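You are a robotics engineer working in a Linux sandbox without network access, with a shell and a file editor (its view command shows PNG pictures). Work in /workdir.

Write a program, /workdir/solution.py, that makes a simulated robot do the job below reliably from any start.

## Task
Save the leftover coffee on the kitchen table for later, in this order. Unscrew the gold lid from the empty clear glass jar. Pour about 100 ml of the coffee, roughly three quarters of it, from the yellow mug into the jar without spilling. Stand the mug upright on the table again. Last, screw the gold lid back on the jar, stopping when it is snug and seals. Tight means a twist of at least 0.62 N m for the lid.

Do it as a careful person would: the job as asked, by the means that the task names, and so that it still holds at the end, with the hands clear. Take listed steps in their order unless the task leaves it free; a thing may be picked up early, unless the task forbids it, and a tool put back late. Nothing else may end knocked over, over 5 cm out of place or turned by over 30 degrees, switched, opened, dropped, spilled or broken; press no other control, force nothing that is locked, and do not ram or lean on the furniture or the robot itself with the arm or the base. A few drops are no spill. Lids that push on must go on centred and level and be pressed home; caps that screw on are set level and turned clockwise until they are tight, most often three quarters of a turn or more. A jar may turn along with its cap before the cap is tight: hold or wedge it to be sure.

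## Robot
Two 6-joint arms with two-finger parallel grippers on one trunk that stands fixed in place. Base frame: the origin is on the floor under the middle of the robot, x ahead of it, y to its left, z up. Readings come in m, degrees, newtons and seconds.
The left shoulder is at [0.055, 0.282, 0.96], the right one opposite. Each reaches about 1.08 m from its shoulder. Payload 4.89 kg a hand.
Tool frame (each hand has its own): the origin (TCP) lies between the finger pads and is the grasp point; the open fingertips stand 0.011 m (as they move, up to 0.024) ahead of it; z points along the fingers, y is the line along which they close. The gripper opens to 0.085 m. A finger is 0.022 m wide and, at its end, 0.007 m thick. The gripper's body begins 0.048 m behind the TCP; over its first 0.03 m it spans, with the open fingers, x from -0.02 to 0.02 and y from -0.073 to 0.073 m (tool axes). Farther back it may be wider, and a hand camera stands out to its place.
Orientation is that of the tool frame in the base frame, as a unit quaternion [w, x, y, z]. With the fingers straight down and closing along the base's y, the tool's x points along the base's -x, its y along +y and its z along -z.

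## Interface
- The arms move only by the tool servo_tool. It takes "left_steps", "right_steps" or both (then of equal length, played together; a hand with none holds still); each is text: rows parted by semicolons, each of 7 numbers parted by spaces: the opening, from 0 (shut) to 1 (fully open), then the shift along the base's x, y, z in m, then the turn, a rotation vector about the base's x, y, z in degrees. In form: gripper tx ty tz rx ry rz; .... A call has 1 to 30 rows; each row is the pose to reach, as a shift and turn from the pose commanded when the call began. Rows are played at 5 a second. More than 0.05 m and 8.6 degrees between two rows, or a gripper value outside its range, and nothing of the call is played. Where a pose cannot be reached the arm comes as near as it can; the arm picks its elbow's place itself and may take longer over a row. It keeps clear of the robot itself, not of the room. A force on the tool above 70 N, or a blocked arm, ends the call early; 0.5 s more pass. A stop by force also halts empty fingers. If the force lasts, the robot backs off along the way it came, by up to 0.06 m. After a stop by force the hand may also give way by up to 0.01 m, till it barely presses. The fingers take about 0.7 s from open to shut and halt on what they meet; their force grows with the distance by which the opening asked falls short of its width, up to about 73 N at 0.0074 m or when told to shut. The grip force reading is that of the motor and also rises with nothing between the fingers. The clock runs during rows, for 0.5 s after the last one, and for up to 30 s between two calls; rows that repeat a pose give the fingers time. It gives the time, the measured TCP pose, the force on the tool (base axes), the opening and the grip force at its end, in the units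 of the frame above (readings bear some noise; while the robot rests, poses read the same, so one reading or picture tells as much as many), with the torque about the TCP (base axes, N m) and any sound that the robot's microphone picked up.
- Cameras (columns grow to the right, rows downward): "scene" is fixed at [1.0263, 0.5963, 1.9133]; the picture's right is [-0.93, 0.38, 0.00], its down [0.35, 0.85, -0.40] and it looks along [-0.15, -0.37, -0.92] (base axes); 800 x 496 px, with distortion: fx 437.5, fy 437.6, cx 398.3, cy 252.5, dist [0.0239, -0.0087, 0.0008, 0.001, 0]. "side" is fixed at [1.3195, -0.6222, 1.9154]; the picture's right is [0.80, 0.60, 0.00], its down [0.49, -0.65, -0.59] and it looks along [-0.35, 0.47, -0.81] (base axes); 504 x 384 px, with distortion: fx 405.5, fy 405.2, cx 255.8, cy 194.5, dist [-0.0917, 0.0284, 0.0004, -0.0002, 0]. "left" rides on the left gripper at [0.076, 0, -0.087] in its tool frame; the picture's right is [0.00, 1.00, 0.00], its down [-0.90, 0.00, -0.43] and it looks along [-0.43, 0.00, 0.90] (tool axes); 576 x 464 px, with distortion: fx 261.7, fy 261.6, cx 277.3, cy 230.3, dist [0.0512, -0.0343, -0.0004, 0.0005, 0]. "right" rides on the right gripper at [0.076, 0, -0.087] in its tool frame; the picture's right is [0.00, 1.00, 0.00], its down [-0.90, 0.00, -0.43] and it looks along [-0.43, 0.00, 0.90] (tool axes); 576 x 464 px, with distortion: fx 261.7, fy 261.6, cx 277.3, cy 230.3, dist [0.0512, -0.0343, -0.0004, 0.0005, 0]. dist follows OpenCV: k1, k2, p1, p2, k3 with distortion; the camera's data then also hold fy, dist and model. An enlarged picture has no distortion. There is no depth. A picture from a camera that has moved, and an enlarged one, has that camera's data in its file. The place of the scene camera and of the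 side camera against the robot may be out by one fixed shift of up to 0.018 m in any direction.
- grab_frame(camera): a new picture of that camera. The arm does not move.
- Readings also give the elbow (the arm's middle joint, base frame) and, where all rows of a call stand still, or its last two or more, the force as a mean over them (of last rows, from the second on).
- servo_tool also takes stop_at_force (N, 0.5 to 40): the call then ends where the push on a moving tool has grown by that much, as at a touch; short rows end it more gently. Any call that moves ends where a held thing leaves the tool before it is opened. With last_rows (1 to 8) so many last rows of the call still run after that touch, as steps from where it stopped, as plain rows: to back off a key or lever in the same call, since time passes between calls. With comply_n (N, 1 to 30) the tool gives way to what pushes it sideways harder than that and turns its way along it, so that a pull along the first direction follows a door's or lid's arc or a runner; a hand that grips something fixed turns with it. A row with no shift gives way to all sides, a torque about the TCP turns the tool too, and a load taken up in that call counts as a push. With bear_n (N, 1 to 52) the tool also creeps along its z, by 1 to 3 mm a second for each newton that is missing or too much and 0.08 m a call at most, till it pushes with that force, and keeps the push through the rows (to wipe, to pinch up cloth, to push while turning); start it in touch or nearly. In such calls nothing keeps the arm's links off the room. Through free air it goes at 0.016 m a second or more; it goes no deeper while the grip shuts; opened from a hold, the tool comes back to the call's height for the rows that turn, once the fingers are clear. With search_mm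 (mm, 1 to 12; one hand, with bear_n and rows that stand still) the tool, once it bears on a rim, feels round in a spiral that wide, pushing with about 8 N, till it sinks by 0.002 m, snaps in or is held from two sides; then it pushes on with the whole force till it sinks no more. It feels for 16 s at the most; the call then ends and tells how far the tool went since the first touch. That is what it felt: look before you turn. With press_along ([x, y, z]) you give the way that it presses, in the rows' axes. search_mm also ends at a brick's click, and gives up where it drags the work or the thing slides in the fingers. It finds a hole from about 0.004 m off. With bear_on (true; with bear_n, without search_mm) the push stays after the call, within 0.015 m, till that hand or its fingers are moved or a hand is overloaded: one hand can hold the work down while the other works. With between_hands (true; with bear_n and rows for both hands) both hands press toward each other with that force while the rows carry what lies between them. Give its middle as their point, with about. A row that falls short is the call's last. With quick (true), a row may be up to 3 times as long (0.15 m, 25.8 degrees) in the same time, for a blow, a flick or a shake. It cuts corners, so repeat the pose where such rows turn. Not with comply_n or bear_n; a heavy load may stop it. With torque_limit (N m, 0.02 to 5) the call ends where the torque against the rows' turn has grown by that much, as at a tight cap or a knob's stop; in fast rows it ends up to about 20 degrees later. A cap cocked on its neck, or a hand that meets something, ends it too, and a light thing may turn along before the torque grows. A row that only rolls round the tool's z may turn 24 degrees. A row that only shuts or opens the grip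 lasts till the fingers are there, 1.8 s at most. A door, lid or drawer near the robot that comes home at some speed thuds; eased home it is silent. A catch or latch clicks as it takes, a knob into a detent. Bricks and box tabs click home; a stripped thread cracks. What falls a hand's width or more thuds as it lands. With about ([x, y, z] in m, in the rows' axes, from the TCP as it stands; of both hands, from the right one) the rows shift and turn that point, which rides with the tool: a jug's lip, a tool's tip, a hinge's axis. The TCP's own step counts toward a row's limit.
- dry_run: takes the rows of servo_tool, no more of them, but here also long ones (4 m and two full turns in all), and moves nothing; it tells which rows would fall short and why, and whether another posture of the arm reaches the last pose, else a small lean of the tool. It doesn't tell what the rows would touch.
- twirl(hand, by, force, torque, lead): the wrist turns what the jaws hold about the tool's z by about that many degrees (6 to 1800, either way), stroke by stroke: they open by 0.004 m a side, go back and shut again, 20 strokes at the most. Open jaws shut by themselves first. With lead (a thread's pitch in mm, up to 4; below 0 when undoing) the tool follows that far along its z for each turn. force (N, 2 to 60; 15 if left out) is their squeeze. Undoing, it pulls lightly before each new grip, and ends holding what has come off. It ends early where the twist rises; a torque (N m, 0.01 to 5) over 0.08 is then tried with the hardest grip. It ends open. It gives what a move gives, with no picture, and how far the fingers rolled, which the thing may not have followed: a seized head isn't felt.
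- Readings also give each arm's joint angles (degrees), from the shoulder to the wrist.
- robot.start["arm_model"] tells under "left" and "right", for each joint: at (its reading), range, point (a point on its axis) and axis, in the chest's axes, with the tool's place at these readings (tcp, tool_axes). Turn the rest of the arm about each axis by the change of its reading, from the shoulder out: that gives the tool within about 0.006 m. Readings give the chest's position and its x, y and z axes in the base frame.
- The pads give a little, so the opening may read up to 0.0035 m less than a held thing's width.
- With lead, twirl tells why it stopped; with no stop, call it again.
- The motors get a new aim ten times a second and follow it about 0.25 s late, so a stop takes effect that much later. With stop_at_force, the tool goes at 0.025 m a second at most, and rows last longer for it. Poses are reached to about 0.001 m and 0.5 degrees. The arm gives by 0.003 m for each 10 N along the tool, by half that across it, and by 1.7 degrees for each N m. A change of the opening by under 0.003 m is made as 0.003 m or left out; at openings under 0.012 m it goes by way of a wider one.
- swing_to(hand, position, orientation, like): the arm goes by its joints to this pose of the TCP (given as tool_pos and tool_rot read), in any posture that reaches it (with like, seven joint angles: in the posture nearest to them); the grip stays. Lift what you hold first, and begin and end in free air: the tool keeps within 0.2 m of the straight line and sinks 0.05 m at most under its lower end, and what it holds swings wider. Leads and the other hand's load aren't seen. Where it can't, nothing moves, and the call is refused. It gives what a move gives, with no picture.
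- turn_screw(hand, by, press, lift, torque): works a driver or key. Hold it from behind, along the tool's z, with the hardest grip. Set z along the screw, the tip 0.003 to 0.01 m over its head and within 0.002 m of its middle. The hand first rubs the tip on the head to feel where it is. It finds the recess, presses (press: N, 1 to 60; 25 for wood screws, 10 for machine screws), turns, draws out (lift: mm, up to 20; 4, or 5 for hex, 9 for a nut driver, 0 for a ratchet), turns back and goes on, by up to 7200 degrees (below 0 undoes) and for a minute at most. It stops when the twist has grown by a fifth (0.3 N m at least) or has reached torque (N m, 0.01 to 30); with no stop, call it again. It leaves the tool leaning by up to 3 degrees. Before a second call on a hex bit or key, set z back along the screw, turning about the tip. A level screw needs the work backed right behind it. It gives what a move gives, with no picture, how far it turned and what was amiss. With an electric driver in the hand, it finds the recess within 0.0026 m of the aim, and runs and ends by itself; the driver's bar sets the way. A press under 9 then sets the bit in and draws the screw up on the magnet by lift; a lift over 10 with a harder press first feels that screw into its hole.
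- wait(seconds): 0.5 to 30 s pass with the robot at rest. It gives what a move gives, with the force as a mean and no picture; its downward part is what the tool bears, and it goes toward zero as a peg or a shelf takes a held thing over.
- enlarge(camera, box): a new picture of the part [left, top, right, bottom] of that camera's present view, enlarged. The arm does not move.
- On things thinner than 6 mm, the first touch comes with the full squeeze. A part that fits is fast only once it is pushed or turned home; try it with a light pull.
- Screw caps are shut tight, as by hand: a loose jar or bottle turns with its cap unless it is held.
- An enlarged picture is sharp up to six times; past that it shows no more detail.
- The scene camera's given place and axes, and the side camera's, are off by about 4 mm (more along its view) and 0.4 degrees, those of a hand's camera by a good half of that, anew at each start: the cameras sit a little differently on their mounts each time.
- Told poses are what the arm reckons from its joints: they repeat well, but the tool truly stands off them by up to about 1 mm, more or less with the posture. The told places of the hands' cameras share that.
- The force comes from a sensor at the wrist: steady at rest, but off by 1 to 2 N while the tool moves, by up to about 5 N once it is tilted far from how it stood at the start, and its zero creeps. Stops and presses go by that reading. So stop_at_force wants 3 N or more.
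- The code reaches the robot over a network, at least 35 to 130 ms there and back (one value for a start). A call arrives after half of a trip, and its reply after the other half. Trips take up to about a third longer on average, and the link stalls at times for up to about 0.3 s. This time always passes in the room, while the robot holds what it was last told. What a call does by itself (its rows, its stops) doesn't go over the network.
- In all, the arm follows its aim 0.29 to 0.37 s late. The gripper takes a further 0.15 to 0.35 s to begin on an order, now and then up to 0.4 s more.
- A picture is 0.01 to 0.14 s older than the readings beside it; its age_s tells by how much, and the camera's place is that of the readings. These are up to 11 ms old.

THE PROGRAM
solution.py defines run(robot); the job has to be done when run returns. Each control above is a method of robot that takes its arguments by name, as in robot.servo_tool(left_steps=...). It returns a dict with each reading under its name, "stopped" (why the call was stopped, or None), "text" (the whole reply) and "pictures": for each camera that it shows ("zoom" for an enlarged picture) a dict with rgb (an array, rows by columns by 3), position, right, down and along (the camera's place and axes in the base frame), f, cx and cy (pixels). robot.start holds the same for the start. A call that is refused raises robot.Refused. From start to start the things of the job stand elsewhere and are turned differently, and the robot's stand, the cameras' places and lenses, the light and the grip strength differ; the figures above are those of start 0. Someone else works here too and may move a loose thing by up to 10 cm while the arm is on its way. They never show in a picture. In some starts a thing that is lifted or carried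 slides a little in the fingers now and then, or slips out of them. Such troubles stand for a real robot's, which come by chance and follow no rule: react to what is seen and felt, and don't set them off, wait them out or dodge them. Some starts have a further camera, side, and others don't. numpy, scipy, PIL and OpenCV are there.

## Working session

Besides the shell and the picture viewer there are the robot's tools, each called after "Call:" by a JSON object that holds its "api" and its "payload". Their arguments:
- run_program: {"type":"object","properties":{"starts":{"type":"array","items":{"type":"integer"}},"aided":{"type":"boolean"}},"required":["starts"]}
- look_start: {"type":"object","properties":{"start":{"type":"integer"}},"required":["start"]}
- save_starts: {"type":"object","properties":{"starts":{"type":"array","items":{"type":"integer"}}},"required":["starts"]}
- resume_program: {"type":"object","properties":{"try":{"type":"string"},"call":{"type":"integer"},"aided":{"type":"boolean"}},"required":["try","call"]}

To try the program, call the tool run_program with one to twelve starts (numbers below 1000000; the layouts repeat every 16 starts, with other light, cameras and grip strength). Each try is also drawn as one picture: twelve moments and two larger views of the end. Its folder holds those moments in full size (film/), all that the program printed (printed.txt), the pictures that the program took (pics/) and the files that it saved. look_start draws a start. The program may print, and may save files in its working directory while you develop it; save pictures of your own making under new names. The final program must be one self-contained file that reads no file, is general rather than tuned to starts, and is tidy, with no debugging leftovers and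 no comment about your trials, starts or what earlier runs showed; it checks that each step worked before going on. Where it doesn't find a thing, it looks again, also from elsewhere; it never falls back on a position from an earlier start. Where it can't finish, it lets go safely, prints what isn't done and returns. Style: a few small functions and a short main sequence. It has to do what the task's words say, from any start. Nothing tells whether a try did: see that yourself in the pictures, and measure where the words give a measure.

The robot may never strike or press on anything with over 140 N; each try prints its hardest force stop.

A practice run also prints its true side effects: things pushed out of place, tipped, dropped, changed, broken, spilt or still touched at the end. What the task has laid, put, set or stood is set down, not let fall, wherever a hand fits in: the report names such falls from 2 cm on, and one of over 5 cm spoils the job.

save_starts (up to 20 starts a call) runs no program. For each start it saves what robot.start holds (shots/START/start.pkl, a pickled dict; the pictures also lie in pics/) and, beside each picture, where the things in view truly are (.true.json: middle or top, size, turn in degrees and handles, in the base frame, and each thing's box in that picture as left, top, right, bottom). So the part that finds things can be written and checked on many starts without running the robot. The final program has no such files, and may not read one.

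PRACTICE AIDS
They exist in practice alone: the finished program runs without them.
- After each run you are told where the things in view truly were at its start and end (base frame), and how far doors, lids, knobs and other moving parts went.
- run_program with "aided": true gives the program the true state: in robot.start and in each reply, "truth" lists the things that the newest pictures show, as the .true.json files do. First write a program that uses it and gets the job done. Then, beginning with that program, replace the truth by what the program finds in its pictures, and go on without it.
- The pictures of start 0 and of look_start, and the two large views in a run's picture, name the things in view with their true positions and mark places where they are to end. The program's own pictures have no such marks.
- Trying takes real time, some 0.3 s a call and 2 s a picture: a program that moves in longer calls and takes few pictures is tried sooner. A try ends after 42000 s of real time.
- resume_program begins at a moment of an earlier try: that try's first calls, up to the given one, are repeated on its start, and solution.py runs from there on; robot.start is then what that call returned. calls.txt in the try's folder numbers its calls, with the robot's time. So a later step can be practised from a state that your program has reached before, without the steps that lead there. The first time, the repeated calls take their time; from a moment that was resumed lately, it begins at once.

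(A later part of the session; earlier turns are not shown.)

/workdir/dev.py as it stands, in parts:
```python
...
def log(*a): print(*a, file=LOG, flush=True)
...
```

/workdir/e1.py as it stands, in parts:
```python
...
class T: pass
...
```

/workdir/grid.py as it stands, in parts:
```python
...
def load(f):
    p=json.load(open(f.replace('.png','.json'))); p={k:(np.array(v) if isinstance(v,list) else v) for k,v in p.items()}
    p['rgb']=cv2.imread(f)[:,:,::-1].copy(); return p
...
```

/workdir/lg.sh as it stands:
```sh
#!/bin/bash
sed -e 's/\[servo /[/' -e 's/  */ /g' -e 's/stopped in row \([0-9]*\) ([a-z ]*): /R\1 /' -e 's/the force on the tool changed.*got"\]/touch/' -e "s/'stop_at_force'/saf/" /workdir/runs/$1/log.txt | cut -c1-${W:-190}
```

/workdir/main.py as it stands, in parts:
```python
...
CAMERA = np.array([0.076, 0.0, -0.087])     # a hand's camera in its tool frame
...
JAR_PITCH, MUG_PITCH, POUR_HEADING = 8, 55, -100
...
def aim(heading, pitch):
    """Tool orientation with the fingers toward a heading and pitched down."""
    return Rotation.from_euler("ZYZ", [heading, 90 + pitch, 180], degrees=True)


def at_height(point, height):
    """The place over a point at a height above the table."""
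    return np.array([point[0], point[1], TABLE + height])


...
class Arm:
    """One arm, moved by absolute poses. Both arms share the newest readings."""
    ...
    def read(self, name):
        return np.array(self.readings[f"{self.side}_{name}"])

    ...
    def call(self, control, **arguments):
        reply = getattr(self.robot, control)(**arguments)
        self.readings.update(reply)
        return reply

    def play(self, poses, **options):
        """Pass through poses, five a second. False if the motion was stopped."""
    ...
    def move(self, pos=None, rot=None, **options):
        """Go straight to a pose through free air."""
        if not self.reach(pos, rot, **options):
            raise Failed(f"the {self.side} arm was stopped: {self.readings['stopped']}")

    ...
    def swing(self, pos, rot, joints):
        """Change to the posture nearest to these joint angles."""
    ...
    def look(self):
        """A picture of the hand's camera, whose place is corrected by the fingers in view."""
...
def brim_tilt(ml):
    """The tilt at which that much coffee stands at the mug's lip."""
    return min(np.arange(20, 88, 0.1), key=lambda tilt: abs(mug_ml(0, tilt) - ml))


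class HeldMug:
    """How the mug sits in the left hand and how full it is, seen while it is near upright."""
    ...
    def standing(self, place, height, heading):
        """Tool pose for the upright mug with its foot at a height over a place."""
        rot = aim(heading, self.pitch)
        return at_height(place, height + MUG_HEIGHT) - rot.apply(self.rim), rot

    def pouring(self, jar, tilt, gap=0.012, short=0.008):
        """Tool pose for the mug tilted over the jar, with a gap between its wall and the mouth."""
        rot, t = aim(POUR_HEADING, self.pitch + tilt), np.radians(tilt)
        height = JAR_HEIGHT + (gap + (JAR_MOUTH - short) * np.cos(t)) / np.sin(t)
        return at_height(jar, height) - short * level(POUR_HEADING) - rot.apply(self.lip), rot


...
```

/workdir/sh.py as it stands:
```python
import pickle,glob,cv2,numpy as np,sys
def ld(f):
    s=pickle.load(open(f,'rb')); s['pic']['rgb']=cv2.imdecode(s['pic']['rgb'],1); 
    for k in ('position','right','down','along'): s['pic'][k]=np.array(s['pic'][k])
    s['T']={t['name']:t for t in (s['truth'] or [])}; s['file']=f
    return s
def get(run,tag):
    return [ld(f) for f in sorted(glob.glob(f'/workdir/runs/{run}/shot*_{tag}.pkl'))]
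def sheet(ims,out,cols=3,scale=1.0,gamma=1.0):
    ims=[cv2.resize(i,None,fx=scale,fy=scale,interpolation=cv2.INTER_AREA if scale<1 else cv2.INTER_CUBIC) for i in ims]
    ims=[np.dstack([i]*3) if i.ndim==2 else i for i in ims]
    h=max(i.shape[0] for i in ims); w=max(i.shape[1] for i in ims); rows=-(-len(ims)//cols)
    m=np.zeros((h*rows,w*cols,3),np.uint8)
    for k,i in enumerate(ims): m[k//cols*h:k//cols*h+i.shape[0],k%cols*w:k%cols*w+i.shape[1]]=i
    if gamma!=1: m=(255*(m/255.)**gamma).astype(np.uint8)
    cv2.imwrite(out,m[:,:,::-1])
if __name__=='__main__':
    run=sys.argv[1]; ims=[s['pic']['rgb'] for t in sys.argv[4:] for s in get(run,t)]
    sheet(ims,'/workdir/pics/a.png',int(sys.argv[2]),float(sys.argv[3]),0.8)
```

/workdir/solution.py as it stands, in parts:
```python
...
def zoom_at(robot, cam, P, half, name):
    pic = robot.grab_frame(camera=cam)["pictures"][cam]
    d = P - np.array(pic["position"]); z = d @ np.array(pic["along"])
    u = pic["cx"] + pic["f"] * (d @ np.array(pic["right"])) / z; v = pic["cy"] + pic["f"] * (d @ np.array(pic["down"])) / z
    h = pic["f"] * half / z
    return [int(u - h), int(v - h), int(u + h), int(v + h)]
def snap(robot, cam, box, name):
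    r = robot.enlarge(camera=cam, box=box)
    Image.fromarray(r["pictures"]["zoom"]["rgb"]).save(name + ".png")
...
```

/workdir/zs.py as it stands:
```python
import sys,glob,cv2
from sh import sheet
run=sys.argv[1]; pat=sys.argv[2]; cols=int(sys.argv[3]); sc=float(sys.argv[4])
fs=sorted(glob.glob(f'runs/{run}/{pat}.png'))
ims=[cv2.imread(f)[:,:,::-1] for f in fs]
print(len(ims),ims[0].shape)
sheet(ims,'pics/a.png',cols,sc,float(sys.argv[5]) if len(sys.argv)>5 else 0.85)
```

View /workdir/pics/a.png

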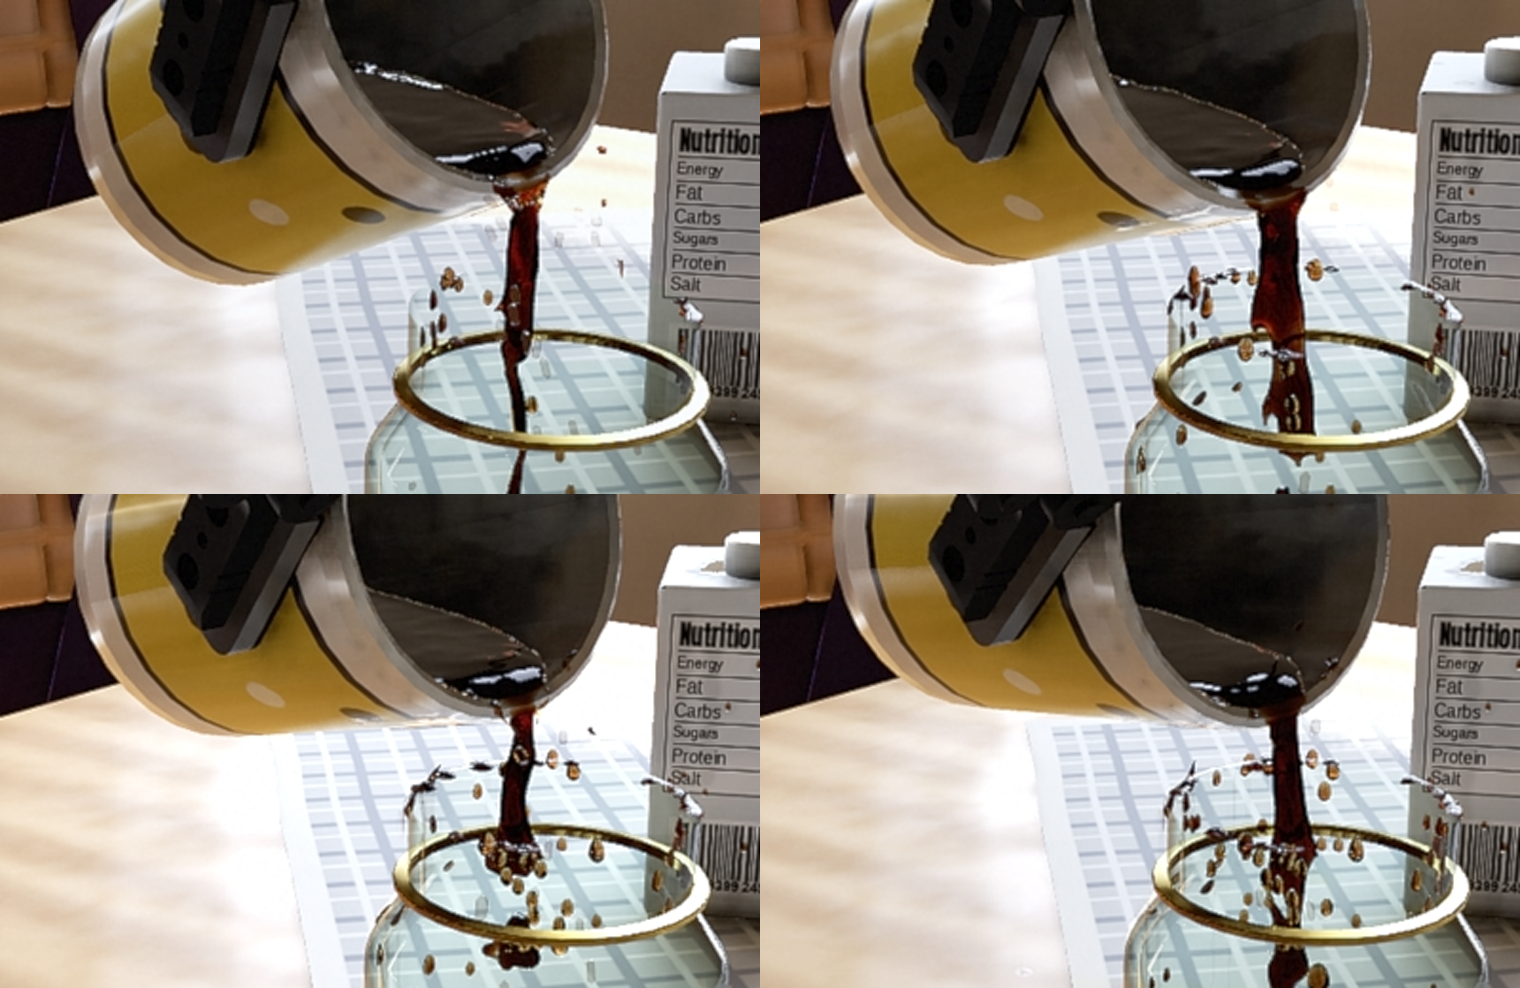

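```bash
cd /workdir && sed -n '1,/^class T/p' e1.py > e0.py && cat >> e0.py <<'EOF'
def setup(robot):
    readings = dict(robot.start)
    left, right = Arm(robot, "left", readings), Arm(robot, "right", readings)
    left.width = 0; left.camera_error = np.array([2.2, -1.9, 2.2]) / 1000
    table = T(); table.jar = np.array([0.7634, 0.0938, 0.829]); table.mug = np.array([0.8302, -0.0205, 0.79])
    return left, right, table
def dump(left, mug, table):
    spot = table.jar + [0.09, -0.15, 0]
    left.move(*mug.pouring(spot, 42, gap=0.055, short=0.03), step=0.015, turn=4)
    left.play([mug.pouring(spot, t, gap=0.055, short=0.03) for t in [*np.arange(45, 111, 3), *[110] * 20]])
    left.move(*mug.pouring(spot, 42, gap=0.055, short=0.03), step=0.015, turn=4)
EOF
cat > e2.py <<'EOF'
def run(robot):
    left, right, table = setup(robot)
    mug = HeldMug(left, -50, MUG_PITCH)
    dump(left, mug, table)
    left.move(*mug.standing(table.mug, 0.13, -50), step=0.015, turn=4)
    Image.fromarray(left.look()["rgb"]).save("z0.png")
EOF
cat main.py dev.py e0.py e2.py > solution.py
```

```text
(no output)
```

Call:
{"api": "resume_program", "payload": {"try": "011_start1", "call": 62}}

```text
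start 1: the program ran to its end; ended at 129 s after 7 calls; force stops 0; side effects: mug table is still touched; picture: runs/013_start1/film.png
truly, at the start (base frame, m): empty jar middle [0.803, 0.106, 0.8], turned 178.0 degrees; mug middle [0.82, -0.008, 0.8], turned 130.0 degrees; kitchen table top [0.945, -0.075, 0.75], turned 180.0 degrees; lid middle [0.803, 0.106, 0.845], turned 178.0 degrees; folded glasses middle [0.675, 0.26, 0.771], turned -118.0 degrees; sweetener box middle [0.715, -0.22, 0.778], turned 165.0 degrees; milk carton middle [0.97, 0.15, 0.809], turned -155.0 degrees
truly, at the end (base frame, m): empty jar middle [0.764, 0.095, 0.8], turned -177.0 degrees; mug middle [0.819, -0.009, 0.929], turned 131.0 degrees; kitchen table top [0.945, -0.075, 0.75], turned 180.0 degrees; lid middle [0.746, -0.104, 0.759], turned -169.0 degrees; milk carton middle [0.97, 0.15, 0.809], turned -155.0 degrees; biscuit middle [0.808, -0.24, 0.778], turned 156.0 degrees; teaspoon middle [1.035, 0.06, 0.756], turned -130.0 degrees; biscuit middle [0.824, -0.246, 0.778], turned 156.0 degrees; sweetener box middle [0.715, -0.22, 0.778], turned 165.0 degrees; biscuit middle [0.84, -0.253, 0.778], turned 157.0 degrees; tablecloth middle [1.011, -0.11, 0.739], its own corners [[1.02, 0.41, 0.751], [0.591, -0.108, 0.656], [1.02, -0.631, 0.751], [1.297, -0.112, 0.504]], 89% lying open; biscuit middle [0.856, -0.259, 0.778], turned 156.0 degrees; biscuit middle [0.873, -0.266, 0.778], turned 156.0 degrees; biscuit middle [0.889, -0.272, 0.778], turned 156.0 degrees; biscuit middle [0.905, -0.279, 0.778], turned 156.0 degrees; biscuit middle [0.921, -0.286, 0.778], turned 156.0 degrees
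```

```bash
cd /workdir && ./lg.sh 013_start1; cat runs/013_start1/printed.txt; ls runs/013_start1 runs/013_start1/film; python3 -c "
import cv2
from sh import sheet
import glob
fs=sorted(glob.glob('runs/013_start1/film/*.png'))
ims=[cv2.imread(f)[:,:,::-1] for f in ['runs/013_start1/z0.png',fs[-1]]]
sheet(ims,'pics/a.png',2,1,0.8)"
```

```text
 pic l t=None
 find_circle rim [ 0.8312 -0.02 0.9765] 0.4
 find_circle coffee [ 0.8308 -0.0215 0.9215] 0.72
 HELD ml=126.0 pitch=55.8 rim=[ 0.0144 -0.0012 -0.0201]
[l t=119.8] p=[0.8608 0.0141 0.9365] f=[ 0.5 0.1 -3.6] mz=0.01 o=0.0733 ['left hand out of reach, approached as far as the arm can: row 17 (row 17: joint 3 at its end (1 is at the shoulder);
[l t=120.7] p=[0.8599 0.0145 0.936 ] f=[ 0.4 -0.5 -4.1] mz=0.01 o=0.0733 ['left hand out of reach, approached as far as the arm can: row 1 (row 1: joint 3 at its end (1 is at the shoulder); 
[l t=123.9] p=[0.8601 0.0148 0.936 ] f=[ 0.4 -0.2 -4.1] mz=0.01 o=0.0733 
[l t=125.1] p=[0.8597 0.0161 0.9349] f=[ 0.9 -0.1 -3.4] mz=0.01 o=0.0733 ['left hand out of reach, approached as far as the arm can: row 2 (row 2: joint 3 at its end (1 is at the shoulder); 
[l t=129.1] p=[ 0.8286 -0.0205 0.9524] f=[ 0.5 -0.7 -3.2] mz=0.08 o=0.0733 
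 pic l t=None
runs/013_start1:
calls.txt
film
film.png
log.txt
pics
printed.txt
solution.py
z0.png

runs/013_start1/film:
00_110s.png
01_110s.png
02_120s.png
03_120s.png
04_120s.png
05_120s.png
06_129s.png
07_129s.png
08_129s.png
09_129s.png
10_129s.png
11_129s.png
```

View /workdir/pics/a.png

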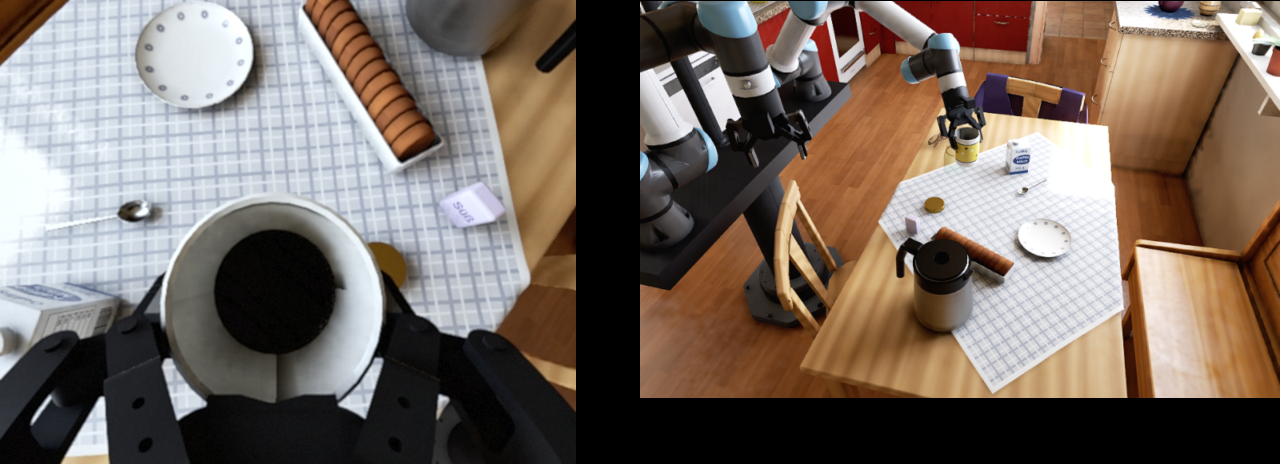

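```bash
cd /workdir && sed -i 's/spot = table.jar + \[0.09, -0.15, 0\]/spot = table.jar + [-0.05, -0.09, 0]/' e0.py && cat main.py dev.py e0.py e2.py > solution.py
```

```text
(no output)
```

Call:
{"api": "resume_program", "payload": {"try": "011_start1", "call": 62}}

```text
start 1: the program ran to its end; ended at 139 s after 7 calls; force stops 0; side effects: spilled 52 ml or g; spilled 78 ml, which were soaked up; mug table is still touched; something was spilt; picture: runs/014_start1/film.png
truly, at the start (base frame, m): empty jar middle [0.803, 0.106, 0.8], turned 178.0 degrees; mug middle [0.82, -0.008, 0.8], turned 130.0 degrees; kitchen table top [0.945, -0.075, 0.75], turned 180.0 degrees; lid middle [0.803, 0.106, 0.845], turned 178.0 degrees; folded glasses middle [0.675, 0.26, 0.771], turned -118.0 degrees; sweetener box middle [0.715, -0.22, 0.778], turned 165.0 degrees; milk carton middle [0.97, 0.15, 0.809], turned -155.0 degrees
truly, at the end (base frame, m): empty jar middle [0.764, 0.095, 0.8], turned -177.0 degrees; mug middle [0.819, -0.009, 0.929], turned 131.0 degrees; kitchen table top [0.945, -0.075, 0.75], turned 180.0 degrees; lid middle [0.746, -0.104, 0.758], turned -169.0 degrees; milk carton middle [0.97, 0.15, 0.809], turned -155.0 degrees; biscuit middle [0.808, -0.24, 0.778], turned 157.0 degrees; teaspoon middle [1.035, 0.06, 0.756], turned -130.0 degrees; biscuit middle [0.824, -0.246, 0.778], turned 157.0 degrees; sweetener box middle [0.715, -0.22, 0.778], turned 165.0 degrees; biscuit middle [0.84, -0.253, 0.778], turned 157.0 degrees; tablecloth middle [1.011, -0.11, 0.739], its own corners [[1.02, 0.41, 0.751], [0.594, -0.108, 0.655], [1.02, -0.631, 0.751], [1.297, -0.112, 0.504]], 89% lying open; biscuit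 middle [0.856, -0.259, 0.778], turned 157.0 degrees; biscuit middle [0.873, -0.266, 0.778], turned 157.0 degrees; biscuit middle [0.889, -0.272, 0.778], turned 156.0 degrees; biscuit middle [0.905, -0.279, 0.778], turned 156.0 degrees; biscuit middle [0.921, -0.286, 0.778], turned 156.0 degrees
truly, parts that move: jug lid turns from 0 (shut) to 75 (open) degrees: -0 at the start, -0 to -0 on the way, -0 at the end
```

```bash
cd /workdir && cat > e3.py <<'EOF'
def run(robot):
    left, right, table = setup(robot)
    mug = HeldMug(left, -50, MUG_PITCH)
    keep = mug.ml - 100
    first, last = brim_tilt(mug.ml), brim_tilt(keep)
    log("first,last", first, last)
    ready = 42
    left.move(*mug.pouring(table.jar, ready, gap=0.055, short=0.03), step=0.015, turn=4)
    rot = aim(35, 0)
    right.swing(np.array([0.52, -0.06, 0.95]) - rot.apply(CAMERA), rot, list(right.read("joint angles")))
    box = zoom_at(robot, "right", at_height(table.jar, 0.05) + [0, 0.04, 0], 0.11, "a")
    left.move(*mug.pouring(table.jar, first - 8, **KW), step=0.008, turn=2)
    tilts = eval(TILTS)
    log(np.round(tilts, 1))
    left.play([mug.pouring(table.jar, t, **KW) for t in tilts])
    snap(robot, "right", box, "z0")
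    left.move(*mug.pouring(table.jar, ready, gap=0.055, short=0.03), step=0.015, turn=4)
    left.move(*mug.standing(table.mug, 0.13, -50), step=0.015, turn=4)
    snap(robot, "right", box, "z1")
    right.move(right.pos + [-0.1, -0.15, 0.1])
    mug = HeldMug(left, -50, mug.pitch)
    Image.fromarray(left.look()["rgb"]).save("z2.png")
    if DUMP: dump(left, mug, table)
EOF
cat > mk.sh <<'EOF'
#!/bin/bash
cat main.py dev.py e0.py $1 > solution.py; echo "$2" >> solution.py
EOF
chmod +x mk.sh; ./mk.sh e3.py 'KW={}; DUMP=1; TILTS="[*np.linspace(first - 2, last, 4), *[last] * 6, *np.arange(last - 8, ready, -8)]"'
```

```text
(no output)
```

Call:
{"api": "resume_program", "payload": {"try": "011_start1", "call": 62}}

```text
start 1: the program ran to its end; ended at 159 s after 17 calls; force stops 0; side effects: mug table tipped; spilled 7 ml or g; spilled 36 ml, which were soaked up; mug table is still touched; something was spilt; picture: runs/015_start1/film.png
truly, at the start (base frame, m): empty jar middle [0.803, 0.106, 0.8], turned 178.0 degrees; mug middle [0.82, -0.008, 0.8], turned 130.0 degrees; kitchen table top [0.945, -0.075, 0.75], turned 180.0 degrees; lid middle [0.803, 0.106, 0.845], turned 178.0 degrees; folded glasses middle [0.675, 0.26, 0.771], turned -118.0 degrees; sweetener box middle [0.715, -0.22, 0.778], turned 165.0 degrees; milk carton middle [0.97, 0.15, 0.809], turned -155.0 degrees
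truly, at the end (base frame, m): empty jar middle [0.764, 0.095, 0.8], turned -177.0 degrees; mug middle [0.729, 0.102, 0.928], turned 81.0 degrees; kitchen table top [0.945, -0.075, 0.75], turned 180.0 degrees; lid middle [0.746, -0.104, 0.759], turned -169.0 degrees; folded glasses middle [0.675, 0.26, 0.771], turned -118.0 degrees; milk carton middle [0.97, 0.15, 0.809], turned -155.0 degrees; sweetener box middle [0.715, -0.22, 0.778], turned 165.0 degrees; teaspoon middle [1.035, 0.06, 0.756], turned -130.0 degrees; biscuit middle [0.808, -0.24, 0.778], turned 156.0 degrees; biscuit middle [0.824, -0.246, 0.778], turned 157.0 degrees; biscuit middle [0.84, -0.253, 0.778], turned 157.0 degrees; biscuit middle [0.856, -0.259, 0.778], turned 157.0 degrees; tablecloth middle [1.011, -0.11, 0.739], its own corners [[1.02, 0.41, 0.751], [0.591, -0.108, 0.656], [1.02, -0.631, 0.751], [1.297, -0.112, 0.504]], 89% lying open; biscuit middle [0.873, -0.266, 0.778], turned 157.0 degrees; biscuit middle [0.889, -0.272, 0.778], turned 156.0 degrees; biscuit middle [0.905, -0.279, 0.778], turned 156.0 degrees
truly, parts that move: jug lid turns from 0 (shut) to 75 (open) degrees: -0 at the start, -0 to -0 on the way, -0 at the end
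```

```bash
cd /workdir && ./lg.sh 015_start1 | cut -c1-120| grep -v "^ pic"; python3 zs.py 015_start1 'z*' 3 0.9
```

```text
 find_circle rim [ 0.8312 -0.02 0.9765] 0.4
 find_circle coffee [ 0.8308 -0.0215 0.9215] 0.72
 HELD ml=126.0 pitch=55.8 rim=[ 0.0144 -0.0012 -0.0201]
first,last 59.800000000000566 79.80000000000085
[l t=120.1] p=[0.776 0.1658 0.9359] f=[ 1.2 -0.4 -3.9] mz=0.03 o=0.0733 
[swing r t=124.3] p=[ 0.5914 -0.0101 0.8743] f=[ 0.9 -0.5 0.9] mz=0.15 o=0.0851 
[l t=126.5] p=[0.7711 0.143 0.8938] f=[ 0.7 0.4 -3.4] mz=0.02 o=0.0733 
[57.8 65.1 72.5 79.8 79.8 79.8 79.8 79.8 79.8 79.8 71.8 63.8 55.8 47.8]
[l t=130.1] p=[0.7711 0.1434 0.8943] f=[ 0.3 -0.3 -3.3] mz=-0.01 o=0.0733 
[l t=131.9] p=[0.7746 0.1658 0.9352] f=[ 0.6 -0.3 -2.8] mz=-0.01 o=0.0733 
[l t=136.1] p=[ 0.8288 -0.0206 0.9522] f=[ 0.7 -0.9 -2.7] mz=0.04 o=0.0733 
[r t=138.5] p=[ 0.4905 -0.1593 0.9736] f=[ 1.3 -0.6 1.1] mz=0.18 o=0.0851 
 find_circle rim [ 0.8301 -0.0204 0.977 ] 0.43
 find_circle coffee [ 0.8288 -0.0209 0.8913] 0.55
 HELD ml=24.1 pitch=55.5 rim=[ 0.0145 -0.0011 -0.0203]
[l t=145.1] p=[0.7252 0.0762 0.9354] f=[ 1.5 0.3 -2.2] mz=0.02 o=0.0733 
[l t=151.8] p=[0.7195 0.0444 0.9509] f=[ 5.1 2.5 -4.5] mz=0.6 o=0.0733 
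[l t=155.0] p=[0.7195 0.0444 0.9509] f=[ 5. 2.4 -4.3] mz=0.6 o=0.0733 
[l t=159.2] p=[0.725 0.0756 0.9356] f=[ 0.5 0. -2.6] mz=0.01 o=0.0733 
3 (461, 576, 3)
```

View /workdir/pics/a.png

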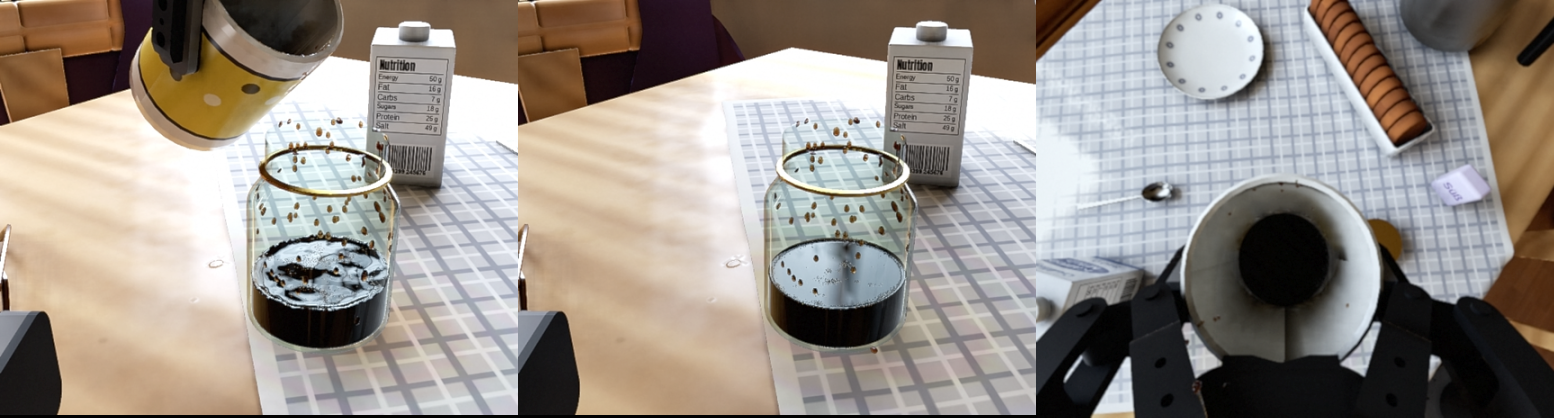

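```bash
cd /workdir && cat > e4.py <<'EOF'
def run(robot):
    left, right, table = setup(robot)
    mug = HeldMug(left, -50, MUG_PITCH)
    spot = table.jar + [-0.05, -0.09, 0]
    left.move(*mug.pouring(spot, 42, gap=0.055, short=0.03), step=0.015, turn=4)
    left.play([mug.pouring(spot, t, gap=0.055, short=0.03) for t in [*np.arange(45, 62, 2), *[62.5] * 16, 55, 48, 42]])
    left.move(*mug.standing(table.mug, 0.13, -50), step=0.015, turn=4)
    rot = aim(35, 0)
    right.swing(np.array([0.52, -0.06, 0.95]) - rot.apply(CAMERA), rot, list(right.read("joint angles")))
    mug = HeldMug(left, -50, mug.pitch)
    left.call("wait", seconds=2)
EOF
./mk.sh e4.py ''
```

```text
(no output)
```

Call:
{"api": "resume_program", "payload": {"try": "011_start1", "call": 62}}

```text
start 1: the program ran to its end; ended at 140 s after 7 calls; force stops 0; side effects: spilled 13 ml, which were soaked up; mug table is still touched; picture: runs/016_start1/film.png
truly, at the start (base frame, m): empty jar middle [0.803, 0.106, 0.8], turned 178.0 degrees; mug middle [0.82, -0.008, 0.8], turned 130.0 degrees; kitchen table top [0.945, -0.075, 0.75], turned 180.0 degrees; lid middle [0.803, 0.106, 0.845], turned 178.0 degrees; folded glasses middle [0.675, 0.26, 0.771], turned -118.0 degrees; sweetener box middle [0.715, -0.22, 0.778], turned 165.0 degrees; milk carton middle [0.97, 0.15, 0.809], turned -155.0 degrees
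truly, at the end (base frame, m): empty jar middle [0.764, 0.095, 0.8], turned -177.0 degrees; mug middle [0.818, -0.01, 0.929], turned 131.0 degrees; kitchen table top [0.945, -0.075, 0.75], turned 180.0 degrees; lid middle [0.746, -0.104, 0.759], turned -169.0 degrees; sweetener box middle [0.715, -0.22, 0.778], turned 165.0 degrees; milk carton middle [0.97, 0.15, 0.809], turned -155.0 degrees; biscuit middle [0.808, -0.24, 0.778], turned 157.0 degrees; biscuit middle [0.824, -0.246, 0.778], turned 157.0 degrees; teaspoon middle [1.035, 0.06, 0.756], turned -130.0 degrees; biscuit middle [0.84, -0.253, 0.778], turned 157.0 degrees; tablecloth middle [1.011, -0.11, 0.739], its own corners [[1.02, 0.41, 0.751], [0.591, -0.108, 0.656], [1.02, -0.631, 0.751], [1.297, -0.112, 0.504]], 89% lying open; biscuit middle [0.856, -0.259, 0.778], turned 157.0 degrees; biscuit middle [0.873, -0.266, 0.778], turned 157.0 degrees; folded glasses middle [0.675, 0.26, 0.771], turned -118.0 degrees; biscuit middle [0.889, -0.272, 0.778], turned 156.0 degrees; biscuit middle [0.905, -0.279, 0.778], turned 156.0 degrees
truly, parts that move: jug lid turns from 0 (shut) to 75 (open) degrees: -0 at the start, -0 to -0 on the way, -0 at the end
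```

```bash
cd /workdir && tail -4 runs/016_start1/calls.txt; ./lg.sh 016_start1 | grep HELD; cat > e5.py <<'EOF'
def run(robot):
    left, right, table = setup(robot)
    mug = HeldMug(left, -50, MUG_PITCH)
    first = brim_tilt(mug.ml)
    ready = 42
    left.move(*mug.pouring(table.jar, ready, gap=0.055, short=0.03), step=0.015, turn=4)
    box = zoom_at(robot, "right", at_height(table.jar, 0.05) + [0, 0.04, 0], 0.11, "a")
    left.move(*mug.pouring(table.jar, first - 8, **KW), step=0.008, turn=2)
    tilts = eval(TILTS)
    log(first, np.round(tilts, 1))
    left.play([mug.pouring(table.jar, t, **KW) for t in tilts], quick=True)
    left.move(*mug.pouring(table.jar, ready, gap=0.055, short=0.03), step=0.015, turn=4)
    Image.fromarray(left.look()["rgb"]).save("z2.png")
    left.move(*mug.standing(table.mug, 0.13, -50), step=0.015, turn=4)
    snap(robot, "right", box, "z1")
    mug = HeldMug(left, -50, mug.pitch)
EOF
./mk.sh e5.py 'KW={}; TILTS="[*np.linspace(first - 2, 80, 4), *[80] * 6, *np.arange(72, ready, -8)]"'
```

```text
66 130.3 s servo_tool
67 134.5 s swing_to
68 134.6 s grab_frame
69 139.6 s wait
 HELD ml=126.0 pitch=55.8 rim=[ 0.0144 -0.0012 -0.0201]
 HELD ml=108.7 pitch=55.8 rim=[ 0.0144 -0.0008 -0.0208]
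```

Call:
{"api": "resume_program", "payload": {"try": "016_start1", "call": 69}}

```text
start 1: the program ran to its end; ended at 158 s after 10 calls; force stops 0; side effects: spilled 17 ml, which were soaked up; mug table is still touched; picture: runs/017_start1/film.png
truly, at the start (base frame, m): empty jar middle [0.803, 0.106, 0.8], turned 178.0 degrees; mug middle [0.82, -0.008, 0.8], turned 130.0 degrees; kitchen table top [0.945, -0.075, 0.75], turned 180.0 degrees; lid middle [0.803, 0.106, 0.845], turned 178.0 degrees; folded glasses middle [0.675, 0.26, 0.771], turned -118.0 degrees; sweetener box middle [0.715, -0.22, 0.778], turned 165.0 degrees; milk carton middle [0.97, 0.15, 0.809], turned -155.0 degrees
truly, at the end (base frame, m): empty jar middle [0.764, 0.095, 0.8], turned -177.0 degrees; mug middle [0.82, -0.01, 0.928], turned 131.0 degrees; kitchen table top [0.945, -0.075, 0.75], turned 180.0 degrees; lid middle [0.746, -0.104, 0.759], turned -169.0 degrees; sweetener box middle [0.715, -0.22, 0.778], turned 165.0 degrees; milk carton middle [0.97, 0.15, 0.809], turned -155.0 degrees; biscuit middle [0.808, -0.24, 0.778], turned 157.0 degrees; teaspoon middle [1.035, 0.06, 0.756], turned -130.0 degrees; biscuit middle [0.824, -0.246, 0.778], turned 157.0 degrees; biscuit middle [0.84, -0.253, 0.778], turned 157.0 degrees; tablecloth middle [1.011, -0.11, 0.739], its own corners [[1.02, 0.41, 0.751], [0.591, -0.108, 0.656], [1.02, -0.631, 0.751], [1.297, -0.112, 0.504]], 89% lying open; biscuit middle [0.856, -0.259, 0.778], turned 157.0 degrees; biscuit middle [0.873, -0.266, 0.778], turned 157.0 degrees; folded glasses middle [0.675, 0.26, 0.771], turned -118.0 degrees; biscuit middle [0.889, -0.272, 0.778], turned 156.0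 degrees; biscuit middle [0.905, -0.279, 0.778], turned 156.0 degrees
truly, parts that move: jug lid turns from 0 (shut) to 75 (open) degrees: -0 at the start, -0 to -0 on the way, -0 at the end
```

```bash
cd /workdir && ./lg.sh 017_start1 | cut -c1-120| grep -v "^ pic"; ls runs/012_start1/pics | tail -5; cat grid.py | head -20; python3 -c "
import json,numpy as np,glob
f=sorted(glob.glob('runs/012_start1/pics/*zoom*.json'))[-1]; j=json.load(open(f)); print(j)
for u,v in [(110,289),(150,375),(25,290),(100,320),(283,375)]:
    d=np.array(j['along'])+(u-j['cx'])/j['f']*np.array(j['right'])+(v-j['cy'])/j['f']*np.array(j['down'])
    p=np.array(j['position']); print(p+d*(0.751-p[2])/d[2])
"; python3 zs.py 017_start1 'z*' 2 1
```

```text
 find_circle rim [ 0.8292 -0.0207 0.9774] 0.43
 find_circle coffee [ 0.8282 -0.0215 0.9174] 0.68
 HELD ml=109.4 pitch=55.0 rim=[ 0.0145 -0.0012 -0.0206]
[l t=146.0] p=[0.7763 0.1658 0.9345] f=[ 0.5 0.8 -3.2] mz=0.01 o=0.0733 
[l t=148.3] p=[0.7706 0.142 0.8934] f=[ 0.9 0.4 -3.4] mz=0.02 o=0.0733 
62.600000000000605 [60.6 67.1 73.5 80. 80. 80. 80. 80. 80. 80. 72. 64. 56. 48. ]
[l t=151.9] p=[0.7701 0.1439 0.8933] f=[ 1.2 -0.4 -3. ] mz=0.03 o=0.0733 {'quick': True} 
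[l t=153.5] p=[0.7747 0.1654 0.9346] f=[ 0.3 0.6 -2.7] mz=-0.02 o=0.0733 
[l t=157.9] p=[ 0.8297 -0.0212 0.9515] f=[-0.2 -0.5 -3. ] mz=0.08 o=0.0733 
 find_circle rim [ 0.831 -0.0208 0.9763] 0.41
 find_circle coffee [ 0.8306 -0.0217 0.8921] 0.58
 HELD ml=28.9 pitch=55.3 rim=[ 0.0147 -0.0012 -0.02 ]
105_zoom.png
108_zoom.json
108_zoom.png
111_left.json
111_left.png
import sys,json,glob,cv2,numpy as np
from base import *
def load(f):
    p=json.load(open(f.replace('.png','.json'))); p={k:(np.array(v) if isinstance(v,list) else v) for k,v in p.items()}
    p['rgb']=cv2.imread(f)[:,:,::-1].copy(); return p
if __name__=='__main__':
    d=sorted(glob.glob('runs/*'))[-1]; out=[]
    for f in sorted(glob.glob(d+'/pics/*zoom.png')):
        p=load(f); im=(255*(p['rgb']/255.)**0.55).astype(np.uint8); t=np.array([0.76,-0.02,1.0]); e=fwd(45)
        for a in np.arange(-0.1,0.101,0.02):
            u=project(p,[t+a*e-0.04*UP,t+a*e+0.16*UP]).astype(int); cv2.line(im,tuple(u[0]),tuple(u[1]),(0,255,0) if abs(a)>1e-6 else (255,0,0),1)
        for a in np.arange(-0.04,0.161,0.02):
            u=project(p,[t-0.1*e+a*UP,t+0.1*e+a*UP]).astype(int); cv2.line(im,tuple(u[0]),tuple(u[1]),(0,255,0) if abs(a)>1e-6 else (255,0,0),1)
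        out.append(im[:460])
    cv2.imwrite('pics/a.png',cv2.resize(np.hstack(out)[:,:,::-1],None,fx=1.15,fy=1.15))
{'position': [0.5207, -0.0601, 0.9497], 'right': [0.5768, -0.8169, -0.0016], 'down': [-0.3537, -0.2479, -0.9019], 'along': [0.7364, 0.5208, -0.4318], 'f': 812.3, 'cx': 252.1, 'cy': 251.0, 'age_s': 0.016}
[0.78032112 0.21342886 0.751     ]
[0.73358169 0.14430991 0.751     ]
[0.75435645 0.24854198 0.751     ]
[0.75468904 0.1951437  0.751     ]
[0.76643224 0.09755222 0.751     ]
2 (461, 576, 3)
```

View /workdir/pics/a.png

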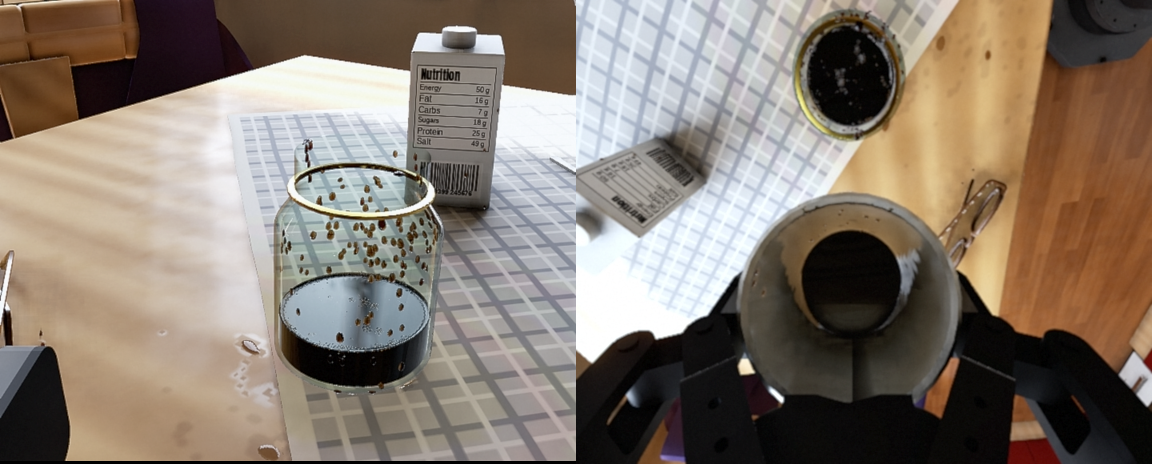

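```bash
cd /workdir && ./mk.sh e5.py 'KW=dict(short=0.012); TILTS="[66, 73, 78, 83, 88, 90, 76, 60, 46]"'
```

```text
(no output)
```

Call:
{"api": "resume_program", "payload": {"try": "016_start1", "call": 69}}

```text
start 1: the program ran to its end; ended at 157 s after 10 calls; force stops 0; side effects: spilled 18 ml, which were soaked up; mug table is still touched; picture: runs/018_start1/film.png
truly, at the start (base frame, m): empty jar middle [0.803, 0.106, 0.8], turned 178.0 degrees; mug middle [0.82, -0.008, 0.8], turned 130.0 degrees; kitchen table top [0.945, -0.075, 0.75], turned 180.0 degrees; lid middle [0.803, 0.106, 0.845], turned 178.0 degrees; folded glasses middle [0.675, 0.26, 0.771], turned -118.0 degrees; sweetener box middle [0.715, -0.22, 0.778], turned 165.0 degrees; milk carton middle [0.97, 0.15, 0.809], turned -155.0 degrees
truly, at the end (base frame, m): empty jar middle [0.764, 0.095, 0.8], turned -177.0 degrees; mug middle [0.82, -0.01, 0.928], turned 131.0 degrees; kitchen table top [0.945, -0.075, 0.75], turned 180.0 degrees; lid middle [0.746, -0.104, 0.759], turned -169.0 degrees; sweetener box middle [0.715, -0.22, 0.778], turned 165.0 degrees; milk carton middle [0.97, 0.15, 0.809], turned -155.0 degrees; biscuit middle [0.808, -0.24, 0.778], turned 157.0 degrees; teaspoon middle [1.035, 0.06, 0.756], turned -130.0 degrees; biscuit middle [0.824, -0.246, 0.778], turned 157.0 degrees; biscuit middle [0.84, -0.253, 0.778], turned 157.0 degrees; tablecloth middle [1.011, -0.11, 0.739], its own corners [[1.02, 0.41, 0.751], [0.591, -0.108, 0.656], [1.02, -0.631, 0.751], [1.297, -0.112, 0.504]], 89% lying open; biscuit middle [0.856, -0.259, 0.778], turned 157.0 degrees; folded glasses middle [0.675, 0.26, 0.771], turned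 -118.0 degrees; biscuit middle [0.873, -0.266, 0.778], turned 157.0 degrees; biscuit middle [0.889, -0.272, 0.778], turned 156.0 degrees; biscuit middle [0.905, -0.279, 0.778], turned 156.0 degrees
```

```bash
cd /workdir && ./lg.sh 018_start1 | cut -c1-120| grep -E "HELD|quick"; python3 -c "
import cv2
from sh import sheet
ims=[cv2.imread(f'runs/{r}_start1/z1.png')[:,:,::-1] for r in ('017','018')]
sheet(ims,'pics/a.png',2,1,0.85)"
```

```text
 HELD ml=108.6 pitch=55.0 rim=[ 0.0144 -0.0012 -0.0205]
[l t=150.9] p=[0.7713 0.1479 0.8901] f=[ 0.2 -0.1 -2.2] mz=0.01 o=0.0733 {'quick': True} 
 HELD ml=10.5 pitch=55.3 rim=[ 0.0147 -0.0016 -0.0199]
```

View /workdir/pics/a.png

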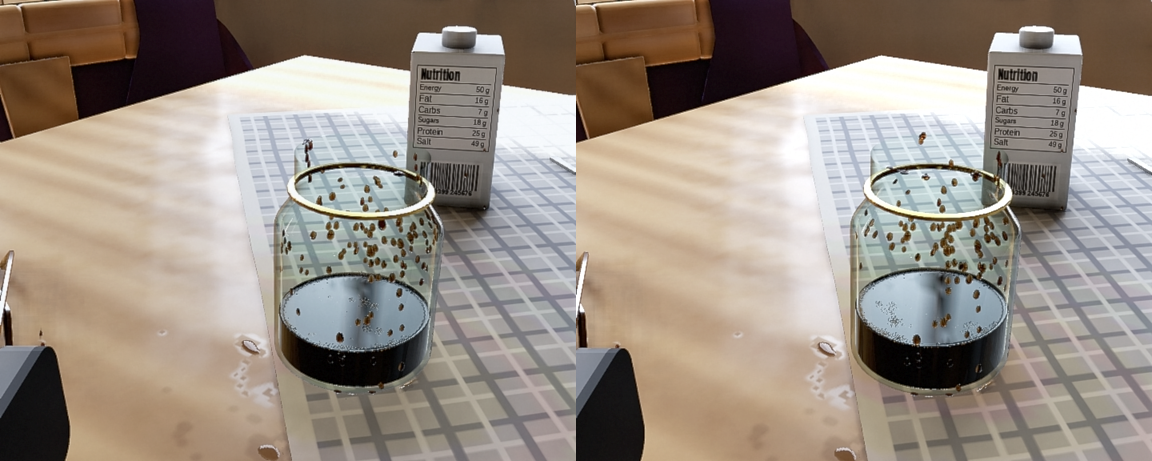

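```bash
cd /workdir && cat > e6.py <<'EOF'
def run(robot):
    robot.wait(seconds=30); robot.wait(seconds=30)
EOF
./mk.sh e6.py ''
```

```text
(no output)
```

Call:
{"api": "resume_program", "payload": {"try": "016_start1", "call": 69}}

```text
start 1: the program ran to its end; ended at 201 s after 2 calls; force stops 0; side effects: spilled 13 ml, which were soaked up; mug table is still touched; picture: runs/019_start1/film.png
truly, at the start (base frame, m): empty jar middle [0.803, 0.106, 0.8], turned 178.0 degrees; mug middle [0.82, -0.008, 0.8], turned 130.0 degrees; kitchen table top [0.945, -0.075, 0.75], turned 180.0 degrees; lid middle [0.803, 0.106, 0.845], turned 178.0 degrees; folded glasses middle [0.675, 0.26, 0.771], turned -118.0 degrees; sweetener box middle [0.715, -0.22, 0.778], turned 165.0 degrees; milk carton middle [0.97, 0.15, 0.809], turned -155.0 degrees
truly, at the end (base frame, m): empty jar middle [0.764, 0.095, 0.8], turned -177.0 degrees; mug middle [0.818, -0.01, 0.929], turned 131.0 degrees; kitchen table top [0.945, -0.075, 0.75], turned 180.0 degrees; lid middle [0.746, -0.104, 0.759], turned -169.0 degrees; sweetener box middle [0.715, -0.22, 0.778], turned 165.0 degrees; milk carton middle [0.97, 0.15, 0.809], turned -155.0 degrees; biscuit middle [0.808, -0.24, 0.778], turned 157.0 degrees; biscuit middle [0.824, -0.246, 0.778], turned 157.0 degrees; teaspoon middle [1.035, 0.06, 0.756], turned -130.0 degrees; biscuit middle [0.84, -0.253, 0.778], turned 157.0 degrees; tablecloth middle [1.011, -0.11, 0.739], its own corners [[1.02, 0.41, 0.751], [0.591, -0.108, 0.656], [1.02, -0.631, 0.751], [1.297, -0.112, 0.504]], 89% lying open; biscuit middle [0.856, -0.259, 0.778], turned 157.0 degrees; biscuit middle [0.873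, -0.266, 0.778], turned 157.0 degrees; folded glasses middle [0.675, 0.26, 0.771], turned -118.0 degrees; biscuit middle [0.889, -0.272, 0.778], turned 156.0 degrees; biscuit middle [0.905, -0.279, 0.778], turned 156.0 degrees
```

```bash
cd /workdir && cat > e7.py <<'EOF'
def run(robot):
    left, right, table = setup(robot)
    mug = HeldMug(left, -50, MUG_PITCH)
    first = brim_tilt(mug.ml)
    ready = 42
    away = mug.standing(table.jar + [-0.1, 0.25, 0], 0.2, -50)
    left.move(*away, step=0.015, turn=4)
    box = zoom_at(robot, "right", at_height(table.jar, 0.03), 0.17, "a")
    sbox = zoom_at(robot, "scene", at_height(table.jar, 0.0), 0.2, "a")
    snap(robot, "right", box, "z0"); snap(robot, "scene", sbox, "y0")
    left.move(*mug.pouring(table.jar, ready, gap=0.055, short=0.03), step=0.015, turn=4)
    left.move(*mug.pouring(table.jar, first - 8, **KW), step=0.008, turn=2)
    tilts = eval(TILTS)
    left.play([mug.pouring(table.jar, t, **KW) for t in tilts], quick=True)
    snap(robot, "right", box, "x0")
    left.move(*mug.pouring(table.jar, ready, gap=0.055, short=0.03), step=0.015, turn=4)
    left.move(*away, step=0.015, turn=4)
    snap(robot, "right", box, "z1"); snap(robot, "scene", sbox, "y1")
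    left.move(*mug.standing(table.mug, 0.13, -50), step=0.015, turn=4)
    mug = HeldMug(left, -50, mug.pitch)
EOF
./mk.sh e7.py 'KW=dict(short=0.0); TILTS="[66, 73, 78, 83, 88, 90, 76, 60, 46]"'
```

```text
(no output)
```

Call:
{"api": "resume_program", "payload": {"try": "016_start1", "call": 69}}

```text
start 1: the program crashed; ended at 171 s after 16 calls; force stops 0; side effects: spilled 17 ml, which were soaked up; mug table is still touched; picture: runs/020_start1/film.png
truly, at the start (base frame, m): empty jar middle [0.803, 0.106, 0.8], turned 178.0 degrees; mug middle [0.82, -0.008, 0.8], turned 130.0 degrees; kitchen table top [0.945, -0.075, 0.75], turned 180.0 degrees; lid middle [0.803, 0.106, 0.845], turned 178.0 degrees; folded glasses middle [0.675, 0.26, 0.771], turned -118.0 degrees; sweetener box middle [0.715, -0.22, 0.778], turned 165.0 degrees; milk carton middle [0.97, 0.15, 0.809], turned -155.0 degrees
truly, at the end (base frame, m): empty jar middle [0.764, 0.095, 0.8], turned -177.0 degrees; mug middle [0.82, -0.011, 0.928], turned 131.0 degrees; kitchen table top [0.945, -0.075, 0.75], turned 180.0 degrees; lid middle [0.746, -0.104, 0.759], turned -169.0 degrees; sweetener box middle [0.715, -0.22, 0.778], turned 165.0 degrees; milk carton middle [0.97, 0.15, 0.809], turned -155.0 degrees; biscuit middle [0.808, -0.24, 0.778], turned 157.0 degrees; teaspoon middle [1.035, 0.06, 0.756], turned -130.0 degrees; biscuit middle [0.824, -0.246, 0.778], turned 157.0 degrees; biscuit middle [0.84, -0.253, 0.778], turned 157.0 degrees; tablecloth middle [1.011, -0.11, 0.739], its own corners [[1.02, 0.41, 0.751], [0.591, -0.108, 0.656], [1.02, -0.631, 0.751], [1.297, -0.112, 0.504]], 89% lying open; biscuit middle [0.856,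 -0.259, 0.778], turned 157.0 degrees; biscuit middle [0.873, -0.266, 0.778], turned 157.0 degrees; folded glasses middle [0.675, 0.26, 0.771], turned -118.0 degrees; biscuit middle [0.889, -0.272, 0.778], turned 156.0 degrees; biscuit middle [0.905, -0.279, 0.778], turned 156.0 degrees
Traceback (most recent call last):
  File "solution.py", line 656, in run
    mug = HeldMug(left, -50, mug.pitch)
  File "solution.py", line 612, in _held
    _init(s, *a); log(f"     HELD ml={s.ml:.1f} pitch={s.pitch:.1f} rim={s.rim}")
    ~~~~~^^^^^^^
  File "solution.py", line 443, in __init__
    rim, coffee = see_mug(left.look(), left.pos + 0.024 * UP)
                  ~~~~~~~^^^^^^^^^^^^^^^^^^^^^^^^^^^^^^^^^^^^
  File "solution.py", line 423, in see_mug
    raise Failed("the mug is not upright under the camera")
<run_path>.Failed: the mug is not upright under the camera
```

```bash
cd /workdir && ./lg.sh 020_start1 | tail -3; python3 -c "
import cv2,numpy as np
from sh import sheet
R=lambda n:cv2.imread(f'runs/020_start1/{n}.png')[:,:,::-1]
D=lambda a,b:np.clip(128+3*(R(b).astype(int)-R(a)),0,255).astype(np.uint8)
sheet([R('x0'),R('z1'),D('z0','z1'),R('y0')[:,100:-100],R('y1')[:,100:-100],D('y0','y1')[:,100:-100]],'pics/a.png',3,0.85,0.85)"
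```

```text
 pic l t=None
 find_circle rim [ 0.8309 -0.0207 0.9764] 0.46
 find_circle coffee None 0.49
```

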